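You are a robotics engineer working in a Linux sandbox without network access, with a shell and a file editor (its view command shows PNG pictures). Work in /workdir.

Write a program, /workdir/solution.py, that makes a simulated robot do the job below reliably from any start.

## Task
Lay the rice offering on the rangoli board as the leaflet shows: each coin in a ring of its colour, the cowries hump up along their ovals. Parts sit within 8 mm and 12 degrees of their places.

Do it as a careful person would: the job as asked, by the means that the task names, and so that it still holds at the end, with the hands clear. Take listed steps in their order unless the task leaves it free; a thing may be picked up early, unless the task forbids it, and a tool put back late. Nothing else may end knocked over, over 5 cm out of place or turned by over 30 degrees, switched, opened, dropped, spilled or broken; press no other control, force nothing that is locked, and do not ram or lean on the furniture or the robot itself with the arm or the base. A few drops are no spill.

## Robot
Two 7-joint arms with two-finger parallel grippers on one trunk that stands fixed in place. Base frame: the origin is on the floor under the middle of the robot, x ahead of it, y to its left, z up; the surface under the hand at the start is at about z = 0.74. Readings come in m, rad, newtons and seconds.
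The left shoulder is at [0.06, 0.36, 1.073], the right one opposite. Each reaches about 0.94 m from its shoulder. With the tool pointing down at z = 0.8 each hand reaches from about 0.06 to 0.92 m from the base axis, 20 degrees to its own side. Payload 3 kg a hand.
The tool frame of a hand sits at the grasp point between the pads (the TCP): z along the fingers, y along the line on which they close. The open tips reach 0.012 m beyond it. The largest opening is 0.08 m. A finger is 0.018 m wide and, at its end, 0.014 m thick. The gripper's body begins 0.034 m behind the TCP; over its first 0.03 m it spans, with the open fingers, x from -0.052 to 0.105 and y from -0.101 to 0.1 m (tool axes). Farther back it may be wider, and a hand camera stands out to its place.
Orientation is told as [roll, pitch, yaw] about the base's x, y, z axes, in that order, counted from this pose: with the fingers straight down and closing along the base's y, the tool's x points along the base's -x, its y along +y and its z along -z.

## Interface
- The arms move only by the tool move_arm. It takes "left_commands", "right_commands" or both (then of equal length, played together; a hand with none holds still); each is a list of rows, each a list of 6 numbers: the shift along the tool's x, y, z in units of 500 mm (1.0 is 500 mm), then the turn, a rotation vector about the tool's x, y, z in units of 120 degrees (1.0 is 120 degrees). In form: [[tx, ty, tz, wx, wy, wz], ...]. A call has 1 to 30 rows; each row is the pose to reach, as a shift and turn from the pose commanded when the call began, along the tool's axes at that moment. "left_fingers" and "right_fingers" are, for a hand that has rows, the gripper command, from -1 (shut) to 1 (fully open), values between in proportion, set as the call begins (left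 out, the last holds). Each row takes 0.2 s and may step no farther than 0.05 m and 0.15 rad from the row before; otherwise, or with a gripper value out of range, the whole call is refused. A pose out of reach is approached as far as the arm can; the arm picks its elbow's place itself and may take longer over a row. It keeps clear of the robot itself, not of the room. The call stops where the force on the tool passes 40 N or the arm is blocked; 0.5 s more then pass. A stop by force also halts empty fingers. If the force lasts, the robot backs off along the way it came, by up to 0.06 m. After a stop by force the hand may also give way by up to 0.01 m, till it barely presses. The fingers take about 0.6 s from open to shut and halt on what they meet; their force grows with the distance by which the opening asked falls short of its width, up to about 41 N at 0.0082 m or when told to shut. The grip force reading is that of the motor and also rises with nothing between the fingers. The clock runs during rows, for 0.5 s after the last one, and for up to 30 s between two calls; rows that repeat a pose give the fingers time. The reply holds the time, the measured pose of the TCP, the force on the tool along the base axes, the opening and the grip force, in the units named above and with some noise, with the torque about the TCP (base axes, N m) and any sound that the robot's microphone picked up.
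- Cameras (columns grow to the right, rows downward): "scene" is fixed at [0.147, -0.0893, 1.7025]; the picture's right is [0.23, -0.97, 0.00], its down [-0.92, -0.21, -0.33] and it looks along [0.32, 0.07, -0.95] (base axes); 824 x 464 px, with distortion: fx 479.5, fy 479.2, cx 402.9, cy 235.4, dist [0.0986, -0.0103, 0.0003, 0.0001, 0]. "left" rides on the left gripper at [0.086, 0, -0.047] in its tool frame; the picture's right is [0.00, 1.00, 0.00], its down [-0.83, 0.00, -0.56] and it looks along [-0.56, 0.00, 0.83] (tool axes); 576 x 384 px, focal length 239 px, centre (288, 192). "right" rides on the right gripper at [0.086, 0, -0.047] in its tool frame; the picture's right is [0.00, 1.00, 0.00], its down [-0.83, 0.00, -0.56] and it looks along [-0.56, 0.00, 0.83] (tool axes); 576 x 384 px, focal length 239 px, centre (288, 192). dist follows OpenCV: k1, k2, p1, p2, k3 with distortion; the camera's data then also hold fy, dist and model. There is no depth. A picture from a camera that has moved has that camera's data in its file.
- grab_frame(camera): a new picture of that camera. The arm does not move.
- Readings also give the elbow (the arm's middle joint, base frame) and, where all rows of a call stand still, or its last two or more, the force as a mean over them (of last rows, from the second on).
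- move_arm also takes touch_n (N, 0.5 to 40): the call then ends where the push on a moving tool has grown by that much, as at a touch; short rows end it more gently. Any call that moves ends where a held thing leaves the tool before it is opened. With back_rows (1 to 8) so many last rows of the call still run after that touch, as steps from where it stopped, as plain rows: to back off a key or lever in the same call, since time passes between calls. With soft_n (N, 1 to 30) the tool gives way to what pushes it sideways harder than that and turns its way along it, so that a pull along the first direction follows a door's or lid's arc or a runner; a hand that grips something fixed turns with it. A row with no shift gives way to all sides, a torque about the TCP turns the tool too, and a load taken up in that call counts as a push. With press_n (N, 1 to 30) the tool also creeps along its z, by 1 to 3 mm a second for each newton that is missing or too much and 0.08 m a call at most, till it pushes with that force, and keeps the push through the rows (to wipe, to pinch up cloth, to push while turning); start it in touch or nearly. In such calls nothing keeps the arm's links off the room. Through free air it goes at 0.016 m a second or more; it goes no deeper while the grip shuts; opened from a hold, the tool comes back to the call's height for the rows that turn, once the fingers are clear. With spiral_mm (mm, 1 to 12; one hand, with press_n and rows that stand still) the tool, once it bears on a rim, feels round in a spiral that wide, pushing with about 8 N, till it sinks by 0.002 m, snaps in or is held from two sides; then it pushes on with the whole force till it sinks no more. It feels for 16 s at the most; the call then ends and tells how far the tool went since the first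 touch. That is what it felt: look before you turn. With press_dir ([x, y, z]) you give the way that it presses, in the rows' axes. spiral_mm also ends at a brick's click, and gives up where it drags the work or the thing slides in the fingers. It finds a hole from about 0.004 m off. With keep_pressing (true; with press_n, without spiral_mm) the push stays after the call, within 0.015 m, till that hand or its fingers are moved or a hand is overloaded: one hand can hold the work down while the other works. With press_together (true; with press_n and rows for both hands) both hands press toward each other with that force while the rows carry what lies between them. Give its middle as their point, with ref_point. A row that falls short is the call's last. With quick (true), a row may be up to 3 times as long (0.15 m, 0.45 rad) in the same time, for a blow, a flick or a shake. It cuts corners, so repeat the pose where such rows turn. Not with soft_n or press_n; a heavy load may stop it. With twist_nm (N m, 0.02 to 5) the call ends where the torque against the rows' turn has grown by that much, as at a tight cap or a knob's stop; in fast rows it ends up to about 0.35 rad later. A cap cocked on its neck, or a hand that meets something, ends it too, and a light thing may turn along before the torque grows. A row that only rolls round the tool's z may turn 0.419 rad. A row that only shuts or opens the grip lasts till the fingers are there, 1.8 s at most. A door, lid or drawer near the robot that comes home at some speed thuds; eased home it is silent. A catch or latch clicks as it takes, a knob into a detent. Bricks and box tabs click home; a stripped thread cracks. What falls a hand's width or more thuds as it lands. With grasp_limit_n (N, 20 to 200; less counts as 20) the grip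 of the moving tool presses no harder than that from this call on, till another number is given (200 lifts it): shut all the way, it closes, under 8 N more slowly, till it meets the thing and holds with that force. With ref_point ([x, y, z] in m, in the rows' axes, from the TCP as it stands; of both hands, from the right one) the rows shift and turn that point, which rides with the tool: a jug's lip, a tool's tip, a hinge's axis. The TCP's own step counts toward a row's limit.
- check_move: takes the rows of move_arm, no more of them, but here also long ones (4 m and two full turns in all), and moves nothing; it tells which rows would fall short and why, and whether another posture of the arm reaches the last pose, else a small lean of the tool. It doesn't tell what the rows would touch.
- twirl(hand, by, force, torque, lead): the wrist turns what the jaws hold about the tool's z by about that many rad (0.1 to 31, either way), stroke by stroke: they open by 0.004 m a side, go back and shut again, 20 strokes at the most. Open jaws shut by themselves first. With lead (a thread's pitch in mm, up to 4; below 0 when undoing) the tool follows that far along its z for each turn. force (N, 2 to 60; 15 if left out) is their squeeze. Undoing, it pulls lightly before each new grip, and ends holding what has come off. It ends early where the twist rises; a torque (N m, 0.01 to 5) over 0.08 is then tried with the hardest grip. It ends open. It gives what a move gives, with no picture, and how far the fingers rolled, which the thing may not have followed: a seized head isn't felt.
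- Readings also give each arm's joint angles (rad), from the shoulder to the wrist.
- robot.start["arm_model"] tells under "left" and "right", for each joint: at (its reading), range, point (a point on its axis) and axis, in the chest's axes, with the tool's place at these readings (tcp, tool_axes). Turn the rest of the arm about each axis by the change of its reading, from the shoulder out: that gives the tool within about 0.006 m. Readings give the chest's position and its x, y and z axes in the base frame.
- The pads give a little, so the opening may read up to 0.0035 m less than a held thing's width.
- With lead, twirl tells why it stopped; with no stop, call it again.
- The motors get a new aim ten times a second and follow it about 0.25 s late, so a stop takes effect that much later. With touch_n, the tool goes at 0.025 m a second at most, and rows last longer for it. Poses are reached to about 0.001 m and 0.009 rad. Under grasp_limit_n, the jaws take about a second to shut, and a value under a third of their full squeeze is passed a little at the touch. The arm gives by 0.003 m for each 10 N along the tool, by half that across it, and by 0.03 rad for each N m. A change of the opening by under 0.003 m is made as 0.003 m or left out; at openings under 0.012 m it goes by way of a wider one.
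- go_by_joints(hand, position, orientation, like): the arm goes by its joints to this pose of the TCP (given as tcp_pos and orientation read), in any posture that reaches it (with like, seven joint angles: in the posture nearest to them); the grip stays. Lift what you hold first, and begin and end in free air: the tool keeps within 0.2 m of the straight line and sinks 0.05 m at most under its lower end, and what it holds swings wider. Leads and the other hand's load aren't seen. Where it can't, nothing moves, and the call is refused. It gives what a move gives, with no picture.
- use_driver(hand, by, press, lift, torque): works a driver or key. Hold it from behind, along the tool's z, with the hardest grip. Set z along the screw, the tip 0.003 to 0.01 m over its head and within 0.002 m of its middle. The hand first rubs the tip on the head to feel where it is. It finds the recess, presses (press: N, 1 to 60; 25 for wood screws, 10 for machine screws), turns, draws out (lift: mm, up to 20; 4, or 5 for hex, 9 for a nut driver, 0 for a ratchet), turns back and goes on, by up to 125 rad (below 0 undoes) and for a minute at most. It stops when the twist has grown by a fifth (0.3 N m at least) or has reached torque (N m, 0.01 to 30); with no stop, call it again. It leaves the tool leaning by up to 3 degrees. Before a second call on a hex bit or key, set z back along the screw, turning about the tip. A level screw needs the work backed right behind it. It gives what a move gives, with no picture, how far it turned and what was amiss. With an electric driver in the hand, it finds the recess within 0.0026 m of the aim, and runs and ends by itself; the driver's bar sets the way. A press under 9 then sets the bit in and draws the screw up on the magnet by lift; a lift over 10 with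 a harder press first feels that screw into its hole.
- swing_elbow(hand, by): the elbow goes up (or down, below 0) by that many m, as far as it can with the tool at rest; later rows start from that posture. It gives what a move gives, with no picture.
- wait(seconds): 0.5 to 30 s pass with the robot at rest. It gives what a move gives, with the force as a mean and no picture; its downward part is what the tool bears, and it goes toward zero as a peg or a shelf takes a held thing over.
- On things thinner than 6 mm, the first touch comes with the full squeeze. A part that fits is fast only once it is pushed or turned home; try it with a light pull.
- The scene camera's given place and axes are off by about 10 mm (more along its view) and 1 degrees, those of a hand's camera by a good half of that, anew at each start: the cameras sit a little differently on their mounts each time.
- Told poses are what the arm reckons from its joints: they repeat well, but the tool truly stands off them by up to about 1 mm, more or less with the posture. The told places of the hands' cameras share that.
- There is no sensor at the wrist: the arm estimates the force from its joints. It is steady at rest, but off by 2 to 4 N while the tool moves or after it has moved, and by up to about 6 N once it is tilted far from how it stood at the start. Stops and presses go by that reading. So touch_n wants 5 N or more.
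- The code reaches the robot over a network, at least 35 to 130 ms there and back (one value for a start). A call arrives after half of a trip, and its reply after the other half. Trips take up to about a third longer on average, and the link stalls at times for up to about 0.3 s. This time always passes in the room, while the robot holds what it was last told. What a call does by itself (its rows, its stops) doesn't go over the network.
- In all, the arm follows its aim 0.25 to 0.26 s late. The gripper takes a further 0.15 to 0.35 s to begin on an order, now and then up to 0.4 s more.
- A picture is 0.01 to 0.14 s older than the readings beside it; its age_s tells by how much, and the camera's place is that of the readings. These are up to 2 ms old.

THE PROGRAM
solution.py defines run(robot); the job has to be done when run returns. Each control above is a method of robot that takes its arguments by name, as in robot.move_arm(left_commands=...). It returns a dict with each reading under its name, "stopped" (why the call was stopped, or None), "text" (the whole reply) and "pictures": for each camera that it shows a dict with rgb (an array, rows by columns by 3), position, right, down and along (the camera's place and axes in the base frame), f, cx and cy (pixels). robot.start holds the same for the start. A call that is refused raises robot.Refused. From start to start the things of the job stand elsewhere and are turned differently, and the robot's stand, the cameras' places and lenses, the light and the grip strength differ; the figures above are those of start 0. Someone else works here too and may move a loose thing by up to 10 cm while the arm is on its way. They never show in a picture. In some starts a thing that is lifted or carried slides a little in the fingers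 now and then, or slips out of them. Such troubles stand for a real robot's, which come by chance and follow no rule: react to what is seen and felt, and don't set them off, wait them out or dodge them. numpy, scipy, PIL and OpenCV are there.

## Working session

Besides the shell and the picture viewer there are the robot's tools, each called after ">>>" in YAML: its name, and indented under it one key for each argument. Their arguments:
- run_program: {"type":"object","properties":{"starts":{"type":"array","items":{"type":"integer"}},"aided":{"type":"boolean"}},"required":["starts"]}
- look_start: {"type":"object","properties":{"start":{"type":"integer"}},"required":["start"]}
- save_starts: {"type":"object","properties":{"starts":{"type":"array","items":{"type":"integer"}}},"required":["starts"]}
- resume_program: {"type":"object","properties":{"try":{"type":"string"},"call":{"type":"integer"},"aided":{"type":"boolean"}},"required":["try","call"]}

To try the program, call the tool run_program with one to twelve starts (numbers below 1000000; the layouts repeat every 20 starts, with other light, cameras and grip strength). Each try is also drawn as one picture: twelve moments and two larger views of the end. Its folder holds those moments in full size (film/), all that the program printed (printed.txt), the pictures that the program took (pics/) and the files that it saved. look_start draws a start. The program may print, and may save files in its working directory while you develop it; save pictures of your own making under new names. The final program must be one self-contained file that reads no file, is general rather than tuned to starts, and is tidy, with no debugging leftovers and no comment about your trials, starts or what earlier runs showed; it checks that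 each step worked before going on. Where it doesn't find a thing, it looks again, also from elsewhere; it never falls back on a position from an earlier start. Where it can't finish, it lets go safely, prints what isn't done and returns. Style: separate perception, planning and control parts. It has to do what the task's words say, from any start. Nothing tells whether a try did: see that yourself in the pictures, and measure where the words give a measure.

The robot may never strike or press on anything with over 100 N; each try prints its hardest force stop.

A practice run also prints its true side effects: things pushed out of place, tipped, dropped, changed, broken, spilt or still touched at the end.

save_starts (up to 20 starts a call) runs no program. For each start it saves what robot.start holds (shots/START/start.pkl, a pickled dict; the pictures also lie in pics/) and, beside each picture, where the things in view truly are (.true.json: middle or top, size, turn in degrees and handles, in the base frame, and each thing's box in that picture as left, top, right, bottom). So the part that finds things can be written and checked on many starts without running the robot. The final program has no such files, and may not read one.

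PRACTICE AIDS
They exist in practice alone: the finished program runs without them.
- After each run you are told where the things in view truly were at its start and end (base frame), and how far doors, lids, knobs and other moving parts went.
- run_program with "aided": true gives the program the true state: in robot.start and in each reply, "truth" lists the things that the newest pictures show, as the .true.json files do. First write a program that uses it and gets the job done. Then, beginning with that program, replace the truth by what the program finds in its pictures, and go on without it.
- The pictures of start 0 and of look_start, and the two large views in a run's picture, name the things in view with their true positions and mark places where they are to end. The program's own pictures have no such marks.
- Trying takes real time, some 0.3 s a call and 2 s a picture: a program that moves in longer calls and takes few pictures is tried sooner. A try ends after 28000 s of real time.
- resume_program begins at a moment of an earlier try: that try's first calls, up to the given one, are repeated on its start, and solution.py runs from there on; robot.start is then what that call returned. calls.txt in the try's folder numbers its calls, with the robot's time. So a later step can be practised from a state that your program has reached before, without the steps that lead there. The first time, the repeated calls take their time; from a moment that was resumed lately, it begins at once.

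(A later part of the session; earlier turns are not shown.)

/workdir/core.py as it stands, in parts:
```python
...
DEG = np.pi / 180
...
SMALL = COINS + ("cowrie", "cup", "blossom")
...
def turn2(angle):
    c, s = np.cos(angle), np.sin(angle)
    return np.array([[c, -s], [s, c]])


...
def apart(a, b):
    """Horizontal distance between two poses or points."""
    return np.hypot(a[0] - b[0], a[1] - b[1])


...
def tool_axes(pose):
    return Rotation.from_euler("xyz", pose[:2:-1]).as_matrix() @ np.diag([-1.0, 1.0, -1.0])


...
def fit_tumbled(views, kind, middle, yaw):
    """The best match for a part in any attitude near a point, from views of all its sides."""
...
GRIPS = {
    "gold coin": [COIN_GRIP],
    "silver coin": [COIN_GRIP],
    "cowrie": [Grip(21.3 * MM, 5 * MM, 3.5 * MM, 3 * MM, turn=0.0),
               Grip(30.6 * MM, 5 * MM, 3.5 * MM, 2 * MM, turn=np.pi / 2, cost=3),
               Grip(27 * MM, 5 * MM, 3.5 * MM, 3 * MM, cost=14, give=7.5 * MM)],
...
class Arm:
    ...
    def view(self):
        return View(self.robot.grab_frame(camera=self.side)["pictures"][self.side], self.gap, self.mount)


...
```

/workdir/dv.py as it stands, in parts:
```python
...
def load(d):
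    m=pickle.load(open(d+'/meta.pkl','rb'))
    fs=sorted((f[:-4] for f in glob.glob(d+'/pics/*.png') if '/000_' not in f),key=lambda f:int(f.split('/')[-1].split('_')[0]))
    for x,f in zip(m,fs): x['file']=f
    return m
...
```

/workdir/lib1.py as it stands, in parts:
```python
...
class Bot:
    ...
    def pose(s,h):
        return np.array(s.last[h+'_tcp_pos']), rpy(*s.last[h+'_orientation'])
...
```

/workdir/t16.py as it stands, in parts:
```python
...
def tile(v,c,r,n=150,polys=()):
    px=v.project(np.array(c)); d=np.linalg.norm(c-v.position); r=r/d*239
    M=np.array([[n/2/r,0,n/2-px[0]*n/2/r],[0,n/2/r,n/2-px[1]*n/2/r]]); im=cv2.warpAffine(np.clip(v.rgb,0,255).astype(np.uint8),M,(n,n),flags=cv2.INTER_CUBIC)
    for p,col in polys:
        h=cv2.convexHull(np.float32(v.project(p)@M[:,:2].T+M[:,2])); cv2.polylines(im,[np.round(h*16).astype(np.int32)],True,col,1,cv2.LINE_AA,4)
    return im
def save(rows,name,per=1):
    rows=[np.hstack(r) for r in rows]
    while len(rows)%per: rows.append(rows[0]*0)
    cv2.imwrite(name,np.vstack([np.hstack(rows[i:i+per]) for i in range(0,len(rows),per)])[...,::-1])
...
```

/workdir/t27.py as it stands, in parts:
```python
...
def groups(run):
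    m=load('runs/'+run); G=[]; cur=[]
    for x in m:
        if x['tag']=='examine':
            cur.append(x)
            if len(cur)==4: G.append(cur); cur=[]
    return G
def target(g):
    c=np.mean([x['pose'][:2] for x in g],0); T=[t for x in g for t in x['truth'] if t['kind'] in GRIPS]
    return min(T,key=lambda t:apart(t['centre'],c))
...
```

```bash
cd /workdir && python lg.py 024 91 0 99999 blossom | head -12 | cut -c1-900; echo; python lg.py 024 93 0 99999 blossom | head -12 | cut -c1-900
```

```text
1160 == blossom at the leaf's tip  ; plan right (393 -319 747 60) (423 -59 794 102) open 40 cost 2.6 ; pick gap 25 0.4N ; DROP ; LOST (411 -164 798 85)  ; SURVEY #558  blosso(399 -365 745 98)1.11e -1 2 z745 blosso(419 -310 745 98)1.10e -1 1 z745 blosso(239 -66 740 0)0.48e -181 245 z745
1203 == blossom at the leaf's tip  ; ex #568 blossom (420 -310 744 98) tilt 11 @-117 1.54 e -0 1 z745 ; unreach3 plan right (420 -310 746 -135) (423 -59 793 -93) open 40 cost 2.8 ; pick gap 25 0.7N ; fit check #585 blossom (423 -57 792 140) 0.63 e 0 1 z792 ; accept [1 0. ]
1261 == blossom at the leaf's base  ; ex #595 blossom (400 -366 744 98) tilt 5 @-0 1.53 e -1 1 z745 ; unreach6 plan right (400 -366 746 -75) (416 16 793 -78) open 34 cost 6.0 ; pick gap 24 1.0N ; DROP ; LOST (409 -165 797 -77)  ; SURVEY #615  blosso(411 -227 745 98)0.97e 0 0 z741 TILT 36 blosso(238 -66 740 0)0.47e -184 -7 z792
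1318 == blossom at the leaf's base  ; short (425 -227 836 -180) (421 -220 837 -151) ; ex #625 blossom (410 -227 749 100) tilt 41 @11 1.38 e -0 0 z741 TILT 36 ; plan right (410 -224 756 -79 lean30) (416 18 798 -85 lean-8) open 40 cost 12.4 ; stop the held thing left the tool; the comman z754.8 ; pick gap 24 1.8N ; fit check #639 blossom (417 16 792 95) 0.88 e 0 0 z792 ; REJECT [0 0. ]
1377 == blossom at the leaf's base  ; short (431 16 866 -180) (422 17 860 -119 lean-6) ; ex #647 blossom NONE ; SURVEY #649  blosso(416 16 792 0)0.99e -0 0 z792 blosso(238 -66 740 0)0.47e -184 -7 z792
1394 == blossom at the leaf's base  ; short (430 16 866 -180) (422 24 866 -119) ; ex #657 blossom NONE ; SURVEY #660  blosso(416 15 792 0)0.90e -0 -0 z792
1417 == blossom at the leaf's base  ; short (430 15 866 -180) (421 24 866 -119) ; ex #668 blossom NONE ; SURVEY #671  blosso(418 16 792 0)0.84e 1 0 z792 blosso(241 -26 740 0)0.47e -175 -42 z792
1440 == blossom at the leaf's base  ; short (255 -26 836 -180) (244 -14 836 -109) ; ex #679 blossom NONE ; SURVEY #681  blosso(231 -223 740 0)0.89e -191 -164 z792 blosso(229 -182 740 0)0.52e -193 -123 z792 blosso(230 176 740 0)0.48e -186 160 z792 blosso(229 135 740 0)0.47e -187 119 z792 blosso(418 16 792 0
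1464 == blossom at the leaf's base  ; short (229 -236 836 85) (232 -156 878 53 lean8) ; short (217 -221 836 -5) (232 -162 874 47 lean7) ; ex #689 blossom NONE ; SURVEY #691  blosso(228 -359 740 0)0.71e -194 -300 z792 blosso(229 -324 740 0)0.56e -193 -265 z792 blosso(230 176 740 0)0.48e -186 160 z792 blosso(229 135 740 0)0.47e -187 119 z792 blosso(418 16 792 0
1476 == blossom at the leaf's base  ; short (227 -373 836 85) (221 -222 945 0 lean20) ; short (214 -358 836 -5) (221 -222 945 0 lean20) ; short (229 -345 836 -95) (224 -249 922 -21 lean16) ; ex #699 blossom NONE ; short (219 -359 945 0 lean20) (225 -255 923 -22 lean16) ; SURVEY #701  blosso(227 -355 740 0)0.69e -195 -296 z792 blosso(228 -321 740 0)0.54e -194 -262 z792 blosso(228 -27 740 0)0.50e -189 -43 z792 blosso(230 176 740 0)0.48e -186 160 z792 blosso(229 135 740 
1485 == blossom at the leaf's base  ; short (227 -335 836 85) (225 -255 923 -22 lean16) ; short (214 -320 836 -5) (226 -256 922 -21 lean16) ; short (229 -307 836 -95) (227 -257 921 -22 lean15) ; ex #709 blossom NONE ; short (219 -321 945 0 lean20) (228 -261 922 -23 lean16) ; SURVEY #711  blosso(229 -358 740 0)0.67e -193 -299 z792 blosso(229 -324 740 0)0.53e -193 -265 z792 blosso(228 -30 740 0)0.50e -188 -46 z792 blosso(230 176 740 0)0.48e -186 160 z792 blosso(229 135 740 
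1492 == blossom at the leaf's base  ; short (227 -44 836 85) (230 -133 872 41 lean7) ; short (214 -29 836 -5) (229 -114 866 32 lean6) ; ex #719 blossom NONE ; SURVEY #721  blosso(226 -226 740 0)0.82e -196 -167 z792 blosso(228 -185 740 0)0.53e -194 -126 z792 blosso(227 133 740 0)0.52e -189 117 z792 blosso(228 174 740 0)0.47e -188 158 z792 blosso(229 -358 740

1323 == blossom at the leaf's tip  ; plan right (479 -326 747 60) (580 -56 794 88) open 40 cost 2.4 ; pick gap 25 1.1N ; DROP ; LOST (560 -109 812 83)  ; SURVEY #609  blosso(340 -56 740 0)0.49e -156 123 z740 TILT 180 blosso(340 -159 740 0)0.48e -156 19 z740 TILT 180 blosso(488 -373 745 100)1.09e -0 -0 z745 blosso(338 236 740 0)0.47e -158 415 z740 TILT 
1370 == blossom at the leaf's tip  ; short (510 -179 836 -180) (505 -174 835 -146) ; ex #619 blossom (496 -180 739 180) tilt 178 @90 2.11 e -0 -1 z740 TILT 180 ; unreach9 plan right (494 -177 745 -60 lean30) (475 -294 756 10 lean-28) open 40 cost 70.4 ; pick gap 24 0.8N ; stop the held thing left the tool; the comman z751.8 ; LOST (494 -176 753 -60 lean30)  ; SURVEY #637  blosso(486 -372 745 100)1.01e -2 0 z745 blosso(338 236 740 0)0.47e -157 414 z740 TILT 180 blosso(339 88 740 0)0.54e -156 266 z740 TILT 180 blosso*(494 -178 740 0)1.65e -1 -0 z740 TILT 180
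1439 == blossom at the leaf's tip  ; short (508 -178 836 -180) (502 -172 836 -145) ; ex #647 blossom (495 -179 739 180) tilt 179 @90 2.15 e -1 -1 z740 TILT 180 ; unreach13 plan right (493 -176 745 -60 lean30) (475 -294 756 10 lean-28) open 40 cost 69.2 ; stop the held thing left the tool; the comman z743.7 ; pick gap 24 1.5N ; fit check #677 blossom (484 -287 745 131) 0.25 UNSEEN e -0 0 z745 TILT 180
1518 == blossom at the leaf's tip  ; short (489 -294 836 -180) (486 -291 835 -161) ; ex #685 blossom (483 -288 744 -75) tilt 177 @77 2.11 e -1 -0 z745 TILT 180 ; unreach3 plan right (486 -289 749 -13 lean-28) (474 -294 756 10 lean38) open 40 cost 63.5 ; pick gap 25 0.4N ; fit check #702 blossom (464 -296 745 -52) 0.31 UNSEEN e -0 -1 z745 TILT 180
1592 == blossom at the leaf's tip  ; short (489 -294 836 -180) (485 -290 835 -161) ; ex #710 blossom (463 -296 744 -52) tilt 180 @-0 2.12 e -1 -1 z745 TILT 180 ; unreach2 plan right (468 -296 752 -180 lean46) (475 -293 754 -80 lean-28) open 40 cost 62.1 ; pick FAILED (469 -296 757 -180 lean46) gap 40 0.0N ; SURVEY #719  blosso(487 -373 745 100)1.04e -1 -0 z745 blosso(338 236 740 0)0.47e -126 531 z745 TILT 180 blosso(339 88 740 0)0.54e -125 383 z745 TILT 180 blosso*(463 -296 745 0)1.63e -1 -1 z745 TILT 18
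1660 == blossom at the leaf's tip  ; ex #729 blossom (464 -296 744 -43) tilt 178 @159 2.13 e -0 -1 z745 TILT 180 ; unreach1 plan right (462 -297 749 -141 lean-16) (476 -294 757 -170 lean46) open 40 cost 65.6 ; pick gap 24 0.8N ; fit check #743 blossom (475 -305 745 -130) 0.07 UNSEEN e -45 -19 z745
1727 == blossom at the leaf's tip  ; ex #751 blossom NONE ; SURVEY #753  blosso(487 -374 745 100)1.09e -1 -1 z745 blosso(521 -286 745 100)0.99e 0 -0 z745 blosso(338 236 740 0)0.47e -182 522 z745 blosso(339 88 740 0)0.54e -181 374 z745
1747 == blossom at the leaf's tip  ; short (535 -286 836 -180) (532 -282 836 -159) ; ex #761 blossom (520 -287 745 103) tilt 21 @-88 1.50 e -0 -1 z745 ; unreach7 plan right (517 -287 746 15) (580 -53 793 -95) open 40 cost 10.1 ; pick gap 25 1.5N ; fit check #784 blossom (580 -58 792 -7) 0.77 e 0 -1 z792 ; accept [2 0. ]
1818 == blossom at the leaf's base  ; ex #794 blossom (487 -374 745 100) tilt 18 @-87 1.49 e -1 -1 z745 ; unreach1 plan right (487 -374 747 -75) (589 19 794 -92) open 34 cost 7.8 ; pick gap 25 1.5N ; DROP ; LOST (574 -34 841 -90)  ; SURVEY #817  blosso(338 236 740 0)0.47e -193 316 z760 TILT 180 blosso(339 88 740 0)0.54e -192 168 z760 TILT 180 blosso*(530 -81 760 0)1.26e -1 -1 z760 TILT 180 ; short (594 -58 866 -180) (586 -50 865 -130) ; ex #827 blossom NONE
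1904 == blossom at the leaf's tip  ; short (594 -58 866 -180) (586 -50 865 -130) ; ex #835 blossom NONE ; SURVEY #837  blosso(586 -52 792 0)0.81e -0 0 z792 blosso(338 236 740 0)0.47e -193 316 z760 TILT 180 blosso(339 88 740 0)0.54e -192 168 z760 TILT 180 blosso*(529 -81 760 0)1.24e -2 -1 z760 TILT 180
1921 == blossom at the leaf's tip  ; short (543 -81 836 -180) (536 -75 837 -134) ; ex #845 blossom (531 -81 759 -90) tilt 176 @135 1.78 e -0 -1 z760 TILT 180 ; unreach4 plan right (534 -80 764 15 lean-28) (525 207 755 -87 lean46) open 40 cost 71.1 ; pick gap 25 0.6N ; fit check #878 blossom (525 220 745 -255) 0.36 UNSEEN e -0 -1 z745 TILT 180
2024 == blossom at the leaf's tip  ; ex #888 blossom (526 222 745 75) tilt 178 @165 2.02 e 0 -0 z745 TILT 180 ; plan left (526 219 748 -90 lean-22) (525 209 755 -87 lean46) open 40 cost 59.7 ; stop the held thing left the tool; the comman z748.0 ; pick gap 25 0.8N ; fit check #901 blossom (530 217 745 107) 0.40 UNSEEN e 1 0 z745 TILT 180Exception ignored on flushing sys.stdout:
BrokenPipeError: [Errno 32] Broken pipe
```

```bash
cd /workdir && cat t16.py t27.py t28.py
```

```text
from dv import *
cases=pickle.load(open('cases.pkl','rb'))
def tile(v,c,r,n=150,polys=()):
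    px=v.project(np.array(c)); d=np.linalg.norm(c-v.position); r=r/d*239
    M=np.array([[n/2/r,0,n/2-px[0]*n/2/r],[0,n/2/r,n/2-px[1]*n/2/r]]); im=cv2.warpAffine(np.clip(v.rgb,0,255).astype(np.uint8),M,(n,n),flags=cv2.INTER_CUBIC)
    for p,col in polys:
        h=cv2.convexHull(np.float32(v.project(p)@M[:,:2].T+M[:,2])); cv2.polylines(im,[np.round(h*16).astype(np.int32)],True,col,1,cv2.LINE_AA,4)
    return im
def save(rows,name,per=1):
    rows=[np.hstack(r) for r in rows]
    while len(rows)%per: rows.append(rows[0]*0)
    cv2.imwrite(name,np.vstack([np.hstack(rows[i:i+per]) for i in range(0,len(rows),per)])[...,::-1])
if __name__=='__main__':
    rows=[]
    for i in (7,38,80,82,8,40,9,24,27,34,78,14):
        c=cases[i]; r=[tile(view(x),np.array(c['t']['centre']),.032,170) for x in c['views']]
        cv2.putText(r[0],'%d t%d'%(i,c['t']['tilt']),(2,14),0,.5,(255,255,0),1); rows.append(r)
    save(rows,'v/a.png',2)
from t16 import *; import sys,core
from multiprocessing import Pool
def groups(run):
    m=load('runs/'+run); G=[]; cur=[]
    for x in m:
        if x['tag']=='examine':
            cur.append(x)
            if len(cur)==4: G.append(cur); cur=[]
    return G
def target(g):
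    c=np.mean([x['pose'][:2] for x in g],0); T=[t for x in g for t in x['truth'] if t['kind'] in GRIPS]
    return min(T,key=lambda t:apart(t['centre'],c))
def one(g):
    t=target(g); V=[view(x) for x in g]; c=np.array(t['centre']); f=fit_tumbled(V,t['kind'],c+[.003,-.003,.002],0)
    o=max((fit_tumbled(V,k,f.middle,0).score,k) for k in ('gold coin','silver coin','cup','blossom') if k!=t['kind'])
    return '%s %.2f e%s t%.0f (%s %.2f)'%(t['kind'][:4],f.score,np.round((f.middle-c)*1e3,1),np.linalg.norm(f.tilt)/DEG,o[1][:4],o[0])
if __name__=='__main__':
    cv2.setNumThreads(1); G=[]
    for r in (90,91,92,93):
        seen=[]
        for g in groups('024_start%d'%r):
            t=target(g)
            if t['kind'] in COINS and abs(t['centre'][2]-.761)<.002 and sum(apart(t['centre'],s)<.001 for s in seen)<1: seen.append(t['centre']); G.append(g)
    print('\n'.join(Pool(2).map(one,G)))
from t27 import *
def job(a):
    x,k,g,h,t=a; v=view(x); out=[]
    for core.CREDIT in CR:
        f=fit_thing(v,k,g,h); out.append((apart(f.pose,t['centre'])*1e3,f.score))
    return out
def job2(g):
    t=target(g); V=[view(x) for x in g]; c=np.array(t['centre']); out=[]
    for core.CREDIT in CR:
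        f=fit_tumbled(V,t['kind'],c+[.003,-.003,.002],0); out.append((apart(f.pose,c)*1e3,(f.middle[2]-c[2]-.0005)*1e3,np.linalg.norm(f.tilt)/DEG,f.score))
    return out
CR=(0,.3,.5,.7)
if __name__=='__main__':
    cv2.setNumThreads(1); J={'check':[],'review':[]}; np.set_printoptions(precision=2,suppress=True,linewidth=150); P=Pool(2)
    for d in sorted(glob.glob('runs/02[014]_start*')):
        seen=[]
        for x in load(d):
            for k,g,h,p,s in x['fits']:
                if k in COINS and x['tag'] in J:
                    t=min((t for t in x['truth'] if t['kind']==k),key=lambda t:apart(t['centre'],g),default=None)
                    if t and apart(t['centre'],g)<.01 and (x['tag']=='check' or sum(apart(u,g)<.002 for u in seen)<1): J[x['tag']].append((x,k,g,h,t)); seen+=[g]*(x['tag']=='review')
    for tag in J:
        R=np.array(P.map(job,J[tag])); print(tag,len(R),'err mean',R[...,0].mean(0),'90%',np.percentile(R[...,0],90,0),'max',R[...,0].max(0),'score min',R[...,1].min(0),'10%',np.percentile(R[...,1],10,0))
    G=[]
    for r in (90,91,92,93):
        seen=[]
        for g in groups('024_start%d'%r):
            t=target(g)
            if t['kind'] in COINS and abs(t['centre'][2]-.761)<.002 and sum(apart(t['centre'],s)<.001 for s in seen)<1: seen.append(t['centre']); G.append(g)
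    R=np.array(P.map(job2,G)); print('examine err,z,tilt,score mean\n',R.mean(0).T,'\nmax',R.max(0).T,'min score',R.min(0)[:,3])
```

```bash
cd /workdir && python -c "
import pickle,numpy as np
s=pickle.load(open('shots/0/start.pkl','rb'))
for h in ('left','right'):
    m=s['arm_model'][h]
    print(h, s[h+'_joint angles'])
    for k,v in m.items():
        if isinstance(v,list) and v and isinstance(v[0],dict):
            for j in v: print('  ',j)
        else: print(k,v)
"; grep -h "short" runs/024_*/log.txt | awk '{print $3,$4,$5,$6,$7,$8,$9,$10,$11}' | sort -u | awk '$1+0>=0' | shuf -n 40 --random-source=core.py; head -c 1500 runs/024_start92/calls.txt
```

```text
left [0.251, -0.269, 0.14, 2.356, 0.042, 1.051, 0.367]
at [0.25133, -0.26896, 0.13998, 2.35689, 0.04224, 1.05121, 0.36565]
range [[-2.86234, 2.86234], [-1.72788, 1.72788], [-2.86234, 2.86234], [0.10472, 3.03687], [-2.86234, 2.86234], [-0.57596, 3.12414], [-3.64774, 2.07694]]
point [[0.06, 0.36, 0.0], [0.06, 0.36, 0.0], [-0.0213, 0.3809, 0.3046], [0.0521, 0.3501, 0.3263], [0.4005, 0.2132, 0.2073], [0.4005, 0.2132, 0.2073], [0.4827, 0.1818, 0.1003]]
axis [[0.0, 0.0, -1.0], [0.2487, 0.9686, 0.0], [0.2573, -0.0661, -0.9641], [0.3765, 0.9257, 0.037], [-0.8109, 0.3099, 0.4964], [0.3572, 0.934, 0.0004], [-0.0002, -0.0003, 1.0]]
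slides [False, False, False, False, False, False, False]
tcp [0.4827, 0.1819, 0.0003]
tool_axes [[-1.0, -0.0004, -0.0002], [-0.0004, 1.0, 0.0003], [0.0002, 0.0003, -1.0]]
right [0.18, 0.005, 0.086, 2.29, 0.002, 0.848, 0.264]
at [0.1789, 0.00559, 0.08552, 2.29022, 0.00105, 0.84771, 0.2632]
range [[-2.86234, 2.86234], [-1.72788, 1.72788], [-2.86234, 2.86234], [0.10472, 3.03687], [-2.86234, 2.86234], [-0.57596, 3.12414], [-3.64774, 2.07694]]
point [[0.06, -0.36, 0.0], [0.06, -0.36, 0.0], [0.0617, -0.3597, 0.316], [0.1413, -0.3381, 0.3155], [0.4716, -0.2487, 0.1226], [0.4716, -0.2487, 0.1226], [0.5563, -0.2256, 0.0155]]
axis [[0.0, 0.0, 1.0], [-0.178, 0.984, 0.0], [0.0054, 0.001, 1.0], [-0.2613, 0.9653, 0.0005], [0.7224, 0.1959, -0.6631], [-0.2607, 0.9654, 0.0012], [-0.0021, 0.0007, -1.0]]
slides [False, False, False, False, False, False, False]
tcp [0.5561, -0.2256, -0.0845]
tool_axes [[-1.0, -0.0004, 0.0021], [-0.0004, 1.0, 0.0007], [-0.0021, 0.0007, -1.0]]
(227.9 -87.4 836.3 85) (254.9 -131.9 853.1 74) 
(543.9 -81.8 836.0 -180) (536.7 -75.1 837.7 -134) 
(227.0 -199.6 836.3 85) (226.7 -132.5 880.3 51 lean8)
(600.3 9.8 877.3 -180) (591.6 19.9 877.2 -122) 
(489.2 -294.7 836.0 -180) (486.3 -291.4 835.8 -161) 
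(594.7 -177.0 866.9 -180) (589.1 -170.9 867.4 -144) 
(427.1 -146.1 836.1 -180) (420.8 -138.5 835.8 -139) 
(479.7 -85.5 835.8 -180) (472.6 -80.6 834.9 -133) 
(406.8 -266.6 835.8 -180) (403.8 -262.2 835.6 -156) 
(594.0 -58.9 866.0 -180) (586.3 -50.7 865.4 -130) 
(680.5 -123.1 836.6 -180) (673.8 -115.4 835.8 -135) 
(430.6 16.3 866.3 -180) (422.3 24.5 866.9 -119) 
(479.1 -85.2 835.8 -180) (471.8 -76.8 835.7 -133) 
(214.4 337.4 836.3 -5) (311.8 376.2 901.4 47) 
(227.5 -335.5 836.3 85) (225.8 -255.7 923.1 -22 lean16)
right hand would fall short: row 5, 6 (row
(615.1 -193.4 836.0 -180) (609.8 -187.2 835.7 -146) 
(255.1 -26.6 836.3 -180) (244.1 -14.3 836.7 -109) 
(510.9 -179.3 836.0 -180) (505.6 -174.1 835.4 -146) 
left hand would fall short: row 5, 6 (row
(229.9 -345.4 836.3 -95) (224.7 -249.3 922.1 -21 lean16)
(420.0 -450.0 990.0 0) (412.1 -142.5 810.2 -59 lean18)
(473.3 -242.8 836.3 -180) (470.3 -236.8 837.5 -153) 
(479.4 -85.3 835.8 -180) (471.7 -76.0 835.8 -133) 
(591.9 -174.6 862.9 -180) (586.6 -168.9 863.2 -144) 
(604.3 9.6 885.1 -180) (595.1 19.4 884.3 -122) 
(680.6 -124.2 837.4 -180) (674.3 -116.9 835.8 -135) 
right hand would fall short: row 6, 7, 8,
(219.3 -321.6 945.4 0 lean20) (228.7 -261.2 922.4 -23
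(214.7 -358.1 836.3 -5) (221.5 -222.9 945.3 0 lean20)
(479.8 -85.6 835.8 -180) (473.5 -80.6 835.9 -133) 
(599.6 10.3 876.2 -180) (591.4 20.3 876.7 -121) 
(615.9 -64.5 855.2 -180) (608.6 -56.3 855.0 -130) 
(661.5 -128.0 840.5 -180) (655.1 -120.7 841.0 -137) 
left hand would fall short: row 5, 6, 7,
(615.9 -64.8 855.9 -180) (609.2 -56.1 856.0 -131) 
(479.7 -85.2 835.8 -180) (472.1 -77.2 836.3 -133) 
left hand would fall short: row 4, 5 (row
(407.8 -266.6 835.8 -180) (404.5 -262.7 835.4 -156) 
(218.7 281.6 945.4 0 lean20) (222.8 260.9 923.9 -7
1 3.2 s move_arm
2 6.2 s move_arm
3 6.3 s grab_frame
4 9.3 s move_arm
5 15.9 s move_arm
6 22.5 s move_arm
7 29.1 s move_arm
8 30.7 s move_arm
9 32.1 s move_arm
10 33.9 s move_arm
11 34.0 s grab_frame
12 37.5 s move_arm
13 37.6 s grab_frame
14 42.7 s move_arm
15 42.8 s grab_frame
16 45.8 s move_arm
17 45.9 s grab_frame
18 54.2 s move_arm
19 58.2 s move_arm
20 58.3 s grab_frame
21 61.8 s move_arm
22 61.9 s grab_frame
23 66.9 s move_arm
24 67.0 s grab_frame
25 69.8 s move_arm
26 69.9 s grab_frame
27 78.8 s move_arm
28 78.9 s grab_frame
29 80.2 s move_arm
30 80.3 s grab_frame
31 80.6 s check_move
32 84.4 s move_arm
33 89.0 s move_arm
34 91.1 s move_arm
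35 92.1 s move_arm
36 94.3 s move_arm
37 95.8 s move_arm
38 97.0 s move_arm
39 98.6 s move_arm
40 98.7 s grab_frame
41 105.8 s move_arm
42 105.9 s grab_frame
43 109.7 s move_arm
44 109.8 s grab_frame
45 113.7 s move_arm
46 113.8 s grab_frame
47 117.4 s move_arm
48 117.5 s grab_frame
49 144.4 s check_move
50 145.2 s move_arm
51 149.6 s move_arm
52 156.3 s move_arm
53 162.7 s move_arm
54 163.5 s move_arm
55 164.7 s move_arm
56 166.1 s move_arm
57 171.1 s move_arm
58 172.1 s move_arm
59 172.2 s grab_frame
60 175.7 s move_arm
61 176.7 s move_arm
62 178.1 s move_arm
63 179.4 s move_arm
64 179.5 s grab_frame
65 183.2 s move_arm
66 183.3 s grab_frame
67 187.2 s move_arm
68 187.3 s grab_frame
69 191.1 s move_arm
70 191.2 s grab_frame
71 192.5 s move_arm
72 196.1 s move_arm
73 196.2 s grab_frame
74 212.1 s move_arm
75 215.2 s move_arm
76 21
```

```bash
cd /workdir && tail -32 runs/024_start92/log.txt | cut -c1-260; tail -8 runs/024_start92/calls.txt | cut -c1-300; grep -h unreach runs/024_*/log.txt | cut -c10-260 | sed 's/[0-9]\+/N/g' | sort | uniq -c | sort -rn | head
```

```text
1680   put (412.4 -146.2 770.2 -4 lean-28) gap 36.3
1683    board share 0.53 shift 1.6
1683    fit check #757 blossom (414.6 -145.4 760.1 107) 0.11 UNSEEN | err -24.4 -0.4 z760 TILT 180
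1683 == blossom at the leaf's base (495.7 -38.5 792.1 -94)
1698      short (427.1 -146.1 836.1 -180) (420.8 -138.5 835.8 -139)
1698   examine #765 blossom (437.3 -145.4 758.4 -90) tilt 174 @80 1.79 | err -1.7 -0.4 z760 TILT 180
1698   plan right (440.3 -145.9 764.9 -10 lean-28) (413.1 -145.5 771.6 -94 lean46) open 40 cost 63.9 
1748      ask 27.6 (200) -> 27.6 0.0N
1749      stop : the held thing left the tool; the comman z764.1 F [-2.4, -2.0, 1.2]
1749      ask 24.9 (20) -> 24.9 0.9N
1749   pick True (440.6 -146.2 765.5 -9 lean-28) gap 24.9 0.9N
1760    board share 0.84 shift 2.2
1760   carry True (412.4 -144.7 789.2 -94 lean46) gap 24.9 0.8N
1764   put (413.3 -145.9 771.2 -94 lean46) gap 35.8
1767    board share 0.81 shift 2.3
1767    fit check #781 blossom (415.5 -131.8 760.1 -175) 0.28 UNSEEN | err -0.5 -0.8 z760 TILT 180
1767 == blossom at the leaf's base (495.7 -38.5 792.1 -94)
1778      short (414.3 -132.1 836.1 -95) (420.0 -142.2 833.1 -145 lean3)
1782   examine #790 blossom (415.3 -130.4 759.2 -93) tilt 174 @41 1.71 | err -0.7 0.6 z760 TILT 180
1782   plan right (415.6 -125.2 767.3 -94 lean46) (411.6 -146.0 769.1 -4 lean-28) open 41 cost 64.8 
1825      ask 27.6 (200) -> 28.1 0.0N
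1828      ask 27.3 (20) -> 28.1 0.0N
1831      ask 27.2 (20) -> 27.0 0.1N
1833      ask 27.6 (200) -> 28.1 0.1N
1836      ask 27.3 (20) -> 28.1 0.0N
1839      ask 27.2 (20) -> 27.0 0.0N
1842      ask 27.6 (200) -> 28.1 0.0N
1843      ask 25.4 (20) -> 25.2 1.0N
1843   pick True (415.5 -125.1 767.7 -94 lean46) gap 25.2 1.0N
1855      short (413.5 -133.7 835.1 -61 lean19) (413.0 -133.5 803.1 -61 lean19)
1857      short (420.0 -450.0 990.0 0) (412.1 -142.5 810.2 -59 lean18)
1857 END calls 814 cpu 518 missing ['far gold coin', 'far silver coin', 'near silver coin', "blossom at the leaf's base"]
807 1842.2 s move_arm
808 1843.6 s move_arm
809 1844.9 s move_arm
810 1848.5 s move_arm
811 1853.5 s move_arm
812 1854.7 s move_arm
813 1855.9 s move_arm
814 1857.2 s move_arm
     40  unreach right hand would fall short: row N, N, N (row N: joint N at its end (N is at the shoulder); short by N.N m and N.N rad; another posture of the arm reaches the last pose)
     38  unreach right hand would fall short: row N, N, N, N (row N: joint N at its end (N is at the shoulder); short by N.N m and N.N rad; another posture of the arm reaches the last pose)
     30  unreach left hand would fall short: row N, N, N (row N: joint N at its end (N is at the shoulder); short by N.N m and N.N rad; another posture of the arm reaches the last pose)
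     17  unreach left hand would fall short: row N, N (row N: joint N at its end (N is at the shoulder); short by N.N m and N.N rad; another posture of the arm reaches the last pose)
     16  unreach right hand would fall short: row N, N (row N: joint N at its end (N is at the shoulder); short by N.N m and N.N rad; another posture of the arm reaches the last pose)
     14  unreach right hand would fall short: row N, N, N, N, N (row N: joint N at its end (N is at the shoulder); short by N.N m and N.N rad; another posture of the arm reaches the last pose)
      7  unreach left hand would fall short: row N (row N: joint N at its end (N is at the shoulder); short by N.N m and N.N rad; another posture of the arm reaches the last pose)
      6  unreach left hand would fall short: row N, N, N, N (row N: joint N at its end (N is at the shoulder); short by N.N m and N.N rad; another posture of the arm reaches the last pose)
      5  unreach left hand would fall short: row N, N, N, N, N (row N: joint N at its end (N is at the shoulder); short by N.N m and N.N rad; another posture of the arm reaches the last pose)
      4  unreach left hand would fall short: row N, N, N (row N: joint N, N at its end (N is at the shoulder); short by N.N m and N.N rad; another posture of the arm reaches the last pose)
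```

```bash
cd /workdir && python lg.py 024 92 0 99999 silver 2>/dev/null| head -8 | cut -c1-1000; python - <<'E'
from dv import *
m=load('runs/024_start92')
last=None
for x in m:
    T=[(np.round(np.array(t['centre'])*1e3).astype(int).tolist(),t['tilt']) for t in x['truth'] or [] if t['kind']=='silver coin']
    if T and T!=last and x['tag'] in('survey','review','calibrate_camera'): print(x['call'],x['tag'],T); last=T
E
```

```text
297 == far silver  ; plan left (544 216 752 45) (580 -176 760 41) open 46 cost 1.1 ; pick gap 30 17.0N ; DROP ; LOST (557 71 781 43)  ; SURVEY #124  silver(439 214 754 90)1.28e 0 -1 z754 silver(554 124 745 90)1.07e 2 -0 z742 TILT 28
324 == far silver  ; ex #134 silver (553 123 752 91) tilt 33 @35 1.75 e 1 -1 z742 TILT 28 ; plan left (549 128 753 -55 lean20) (577 -171 761 -59 lean-8) open 36 cost 30.3 ; pick gap 30 18.6N ; fit check #148 silver (580 -177 760 86) 1.04 e 1 -2 z760 ; REJECT [1 0. ]
394 == far silver  ; short (594 -177 866 -180) (589 -170 867 -144) ; ex #158 silver NONE ; SURVEY #161  silver(578 -174 760 0)1.00e -0 0 z760 silver(439 214 754 90)1.28e 0 -1 z754 silver*(411 -374 745 0)0.85e -167 -199 z760
432 == far silver  ; ex #169 silver NONE ; SURVEY #172  silver(578 -174 760 0)1.00e -0 0 z760 silver(439 214 754 90)1.28e 0 -1 z754 silver*(423 -422 745 0)0.70e -155 -247 z760
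461 == far silver  ; ex #180 silver NONE ; SURVEY #183  silver(578 -174 760 0)1.00e -0 0 z760 silver(439 214 754 90)1.28e 0 -1 z754
491 == far silver  ; short (592 -174 863 -180) (586 -168 863 -144) ; ex #192 silver NONE ; SURVEY #195  silver(577 -174 760 0)1.02e -1 0 z760 silver(439 214 754 90)1.28e 0 -1 z754
526 == far silver  ; short (591 -174 862 -180) (587 -168 862 -144) ; ex #204 silver NONE ; SURVEY #207  silver(577 -174 760 0)1.02e -1 0 z760 silver(439 214 754 90)1.28e 0 -1 z754
562 == far silver  ; short (591 -174 862 -180) (586 -168 863 -144) ; ex #216 silver NONE ; SURVEY #219  silver(577 -174 760 0)1.00e -1 0 z760 silver(439 214 754 90)1.28e 0 -1 z754
11 calibrate_camera [([543, 216, 755], 0), ([439, 216, 755], 0)]
124 survey [([552, 125, 754], 28), ([439, 216, 755], 0)]
161 survey [([579, -175, 761], 0), ([439, 216, 755], 0)]
283 review [([579, -175, 761], 0), ([580, -176, 764], 0)]
```

```bash
cd /workdir && cat > t29.py <<'E'
from t27 import *
import core; core.CREDIT=.5
def one(g):
    t=target(g); V=[view(x) for x in g]; c=np.array(t['centre']); f=fit_tumbled(V,t['kind'],c+[.001,-.001,.001],0)
    o=[(k[:3],round(float(h.score),2),round(apart(h.pose,f.pose)*1e3),round(h.pose[2]*1e3)) for k in ('silver coin','cup','blossom') if k!=t['kind'] for h in [fit_tumbled(V,k,f.middle,0)]]
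    return '#%d %s true t%d %.2f e%s t%.0f %s'%(g[-1]['call'],t['kind'][:4],t['tilt'],f.score,np.round((f.middle-c)*1e3,1),np.linalg.norm(f.tilt)/DEG,o)
if __name__=='__main__':
    cv2.setNumThreads(1); G=[]
    for r in (90,91,92,93):
        seen=[]
        for g in groups('024_start%d'%r):
            t=target(g)
            if t['centre'][2]>.79 and t['kind'] in SMALL and apart(np.mean([x['pose'] for x in g],0),t['centre'])<.015 and sum(apart(t['centre'],s)<.001 for s in seen)<1: seen.append(t['centre']); G.append(g)
    print('\n'.join(Pool(2).map(one,G)))
    save([[tile(view(x),np.array(target(g)['centre']),.04,170) for x in g] for g in G[:10]],'v/a.png',2)
E
time python t29.py
```

```text
#647 blos true t0 1.16 e[-0.5  1.2  0.3] t15 [('sil', 0.86, 2, 801), ('cup', 0.27, 11, 792)]
#564 cup true t0 1.47 e[-0.5 -0.3  1.8] t8 [('sil', 0.88, 4, 806), ('blo', 0.97, 5, 804)]
#827 blos true t0 1.02 e[ 0.2 -0.3  0.3] t9 [('sil', 0.76, 2, 798), ('cup', 0.94, 28, 788)]
#1380 blos true t1 1.09 e[1.  1.2 1. ] t35 [('sil', 0.93, 4, 791), ('cup', 0.33, 6, 773)]
real	0m11.034s
user	0m19.796s
sys	0m0.178s
```

```bash
cd /workdir && python - <<'E'
from dv import *
from collections import defaultdict
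D=defaultdict(set)
for d in sorted(glob.glob('runs/0[12]*_start*')):
    try: m=pickle.load(open(d+'/meta.pkl','rb'))
    except Exception: continue
    for x in m:
        for t in (x.get('truth') or []) if isinstance(x,dict) else []:
            if isinstance(t,dict) and t.get('tilt',0)>12 and x.get('tag') in('survey','examine',None):
                D[t.get('kind',t['name'])].add((round(t['tilt']/5)*5,round(t['foot_top_z'][0]*1e3),round(t['foot_top_z'][1]*1e3),d[5:8]+d[-2:]))
for k,v in D.items():
    if k in GRIPS: print(k,[x[:3] for x in sorted(v)])
print([t for t in m[-1]['truth'] if t['kind']=='blossom'][0])
E
grep -h "LOST" runs/0{19,20}_*/log.txt | head; ls runs | cut -c1-3 | uniq -c
```

```text
cup [(25, 741, 786), (60, 729, 790), (60, 731, 788), (80, 732, 785), (85, 732, 787), (85, 739, 790), (165, 753, 794), (165, 753, 795)]
silver coin [(15, 745, 757), (20, 744, 760), (25, 740, 756), (25, 740, 757), (25, 743, 764), (30, 740, 758), (30, 740, 758), (30, 742, 765), (30, 742, 768), (30, 743, 764), (55, 740, 768), (55, 740, 769)]
leaf [(15, 739, 782), (15, 739, 783), (15, 739, 784), (15, 740, 780), (15, 740, 781), (20, 737, 790), (20, 749, 786), (20, 750, 784)]
cowrie [(20, 744, 771), (20, 744, 771), (25, 742, 771), (25, 742, 771), (25, 742, 774), (25, 743, 774), (30, 742, 774), (30, 742, 776), (30, 743, 774), (30, 743, 775), (40, 735, 769), (40, 740, 778), (120, 731, 762), (120, 731, 762), (120, 736, 767), (125, 728, 769)]
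blossom [(35, 741, 773), (90, 735, 771), (90, 736, 770), (140, 739, 772), (180, 740, 755), (180, 740, 755), (180, 740, 755), (180, 740, 755), (180, 743, 759), (180, 745, 760), (180, 745, 760), (180, 745, 760), (180, 760, 775), (180, 760, 775), (180, 760, 775)]
stool [(15, 739, 793), (15, 739, 793), (15, 739, 796), (20, 751, 808)]
gold coin [(15, 743, 759), (15, 744, 758), (15, 744, 758), (20, 743, 759), (20, 743, 760), (20, 743, 762), (20, 743, 762), (20, 744, 758), (20, 744, 759), (20, 744, 760), (25, 738, 758), (25, 738, 759), (25, 744, 761), (30, 738, 760), (30, 739, 759)]
{'name': 'double jasmine blossom', 'centre': [0.587, -0.053, 0.799], 'size': [0.027, 0.026, 0.016], 'yaw': -97.0, 'tilt': 0, 'foot_top_z': [0.792, 0.807], 'kind': 'blossom'}
 140   carry LOST (470.1 -66.5 782.0 0) gap 16.0 0.0N
 305   carry LOST (517.3 -127.5 813.0 87) gap 36.2 0.0N
 268   carry LOST (519.1 -182.1 812.4 -89) gap 49.0 0.1N
 123   carry LOST (664.3 -77.5 779.6 2) gap 0.0 16.3N
 385   carry LOST (576.0 -62.8 841.2 85) gap 25.3 0.8N
      1 002
      1 003
      1 004
      1 005
      5 006
      1 007
      3 008
      1 009
      2 010
      3 011
      1 012
      1 013
      3 014
      3 015
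      2 016
     10 017
      1 018
      2 019
     12 020
      4 021
     12 022
      1 023
      4 024
```

View /workdir/v/a.png

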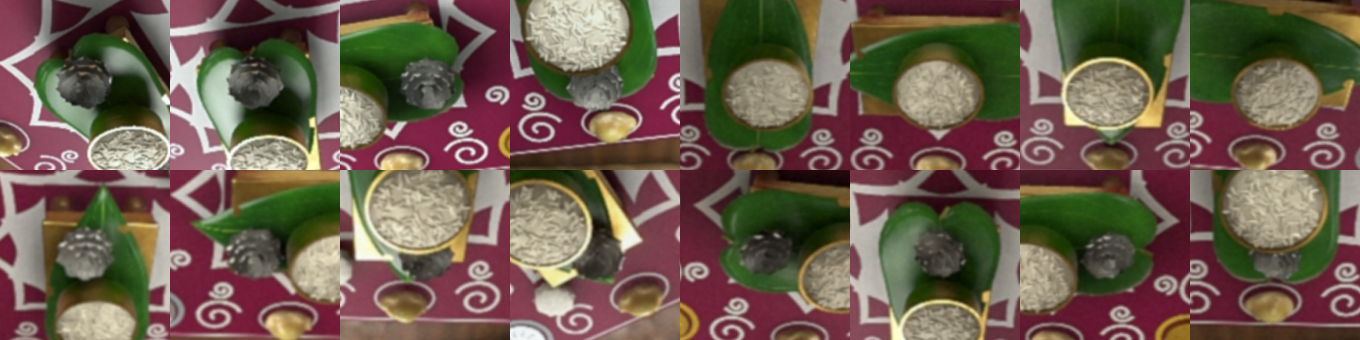

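```bash
cd /workdir && python - <<'E'
from dv import *
for r in (92,93):
    m=pickle.load(open('runs/024_start%d/meta.pkl'%r,'rb'))
    for i,x in enumerate(m):
        if x['tag']=='carry' and abs(x['pose'][4])>.3:
            t=min((t for t in x['truth'] if t['kind'] in GRIPS),key=lambda t:np.linalg.norm(t['centre']-x['pose'][:3]))
            y=m[i+1]; u=min((u for u in y['truth'] if u['kind']==t['kind']),key=lambda u:apart(u['centre'],t['centre']))
            rel=(np.array(t['centre'])-x['pose'][:3])@tool_axes(x['pose'])
            d=(np.array(u['centre'])-t['centre'])[:2]@turn2(x['pose'][3])
            print(r,x['call'],t['kind'],'pitch %.0f'%(x['pose'][4]/DEG),'held tilt',t['tilt'],'in hand',np.round(rel*1e3),'->',u['tilt'],'moved',np.round(d*1e3))
E
```

```text
92 752 blossom pitch -28 held tilt 114 in hand [-3.  0. -4.] -> 180 moved [26.  3.]
92 776 blossom pitch 46 held tilt 106 in hand [ 1. -0. -3.] -> 180 moved [-15.   3.]
93 551 cup pitch -28 held tilt 21 in hand [-7. -0.  1.] -> 0 moved [-4. -0.]
93 672 blossom pitch -28 held tilt 122 in hand [-2.  0. -4.] -> 180 moved [11.  4.]
93 697 blossom pitch 38 held tilt 114 in hand [ 0. -0. -3.] -> 180 moved [-11.   2.]
93 738 blossom pitch 46 held tilt 118 in hand [ 2. -0. -4.] -> 0 moved [-46.  -0.]
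93 873 blossom pitch 46 held tilt 106 in hand [ 1. -0. -4.] -> 180 moved [-17.   1.]
93 896 blossom pitch 46 held tilt 112 in hand [-0. -0. -4.] -> 180 moved [-11.   4.]
93 931 blossom pitch 46 held tilt 106 in hand [ 2.  0. -4.] -> 141 moved [-27.   7.]
93 973 blossom pitch 46 held tilt 118 in hand [ 9. -0. -6.] -> 180 moved [-11.   2.]
93 1017 blossom pitch 46 held tilt 112 in hand [-0.  0. -5.] -> 180 moved [-21.  -2.]
93 1042 blossom pitch -28 held tilt 114 in hand [-3.  0. -4.] -> 180 moved [12. -7.]
93 1077 blossom pitch 46 held tilt 118 in hand [-0. -0. -5.] -> 180 moved [-14.   5.]
93 1113 blossom pitch 46 held tilt 112 in hand [ 1.  1. -4.] -> 180 moved [-13.  -1.]
93 1136 blossom pitch 46 held tilt 112 in hand [ 0.  0. -5.] -> 141 moved [-19.  -5.]
93 1161 blossom pitch -28 held tilt 179 in hand [ 8. 12. 14.] -> 179 moved [16.  2.]
93 1201 blossom pitch 46 held tilt 118 in hand [ 1.  0. -2.] -> 179 moved [-13.  -2.]
93 1240 blossom pitch -28 held tilt 114 in hand [-2.  0. -2.] -> 179 moved [20.  3.]
93 1275 blossom pitch 46 held tilt 119 in hand [ 2. -0. -4.] -> 179 moved [-2.  1.]
93 1298 blossom pitch 46 held tilt 118 in hand [ 1. -0. -3.] -> 179 moved [-6. -1.]
93 1324 blossom pitch -28 held tilt 115 in hand [-2. -0. -2.] -> 179 moved [9. 1.]
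```

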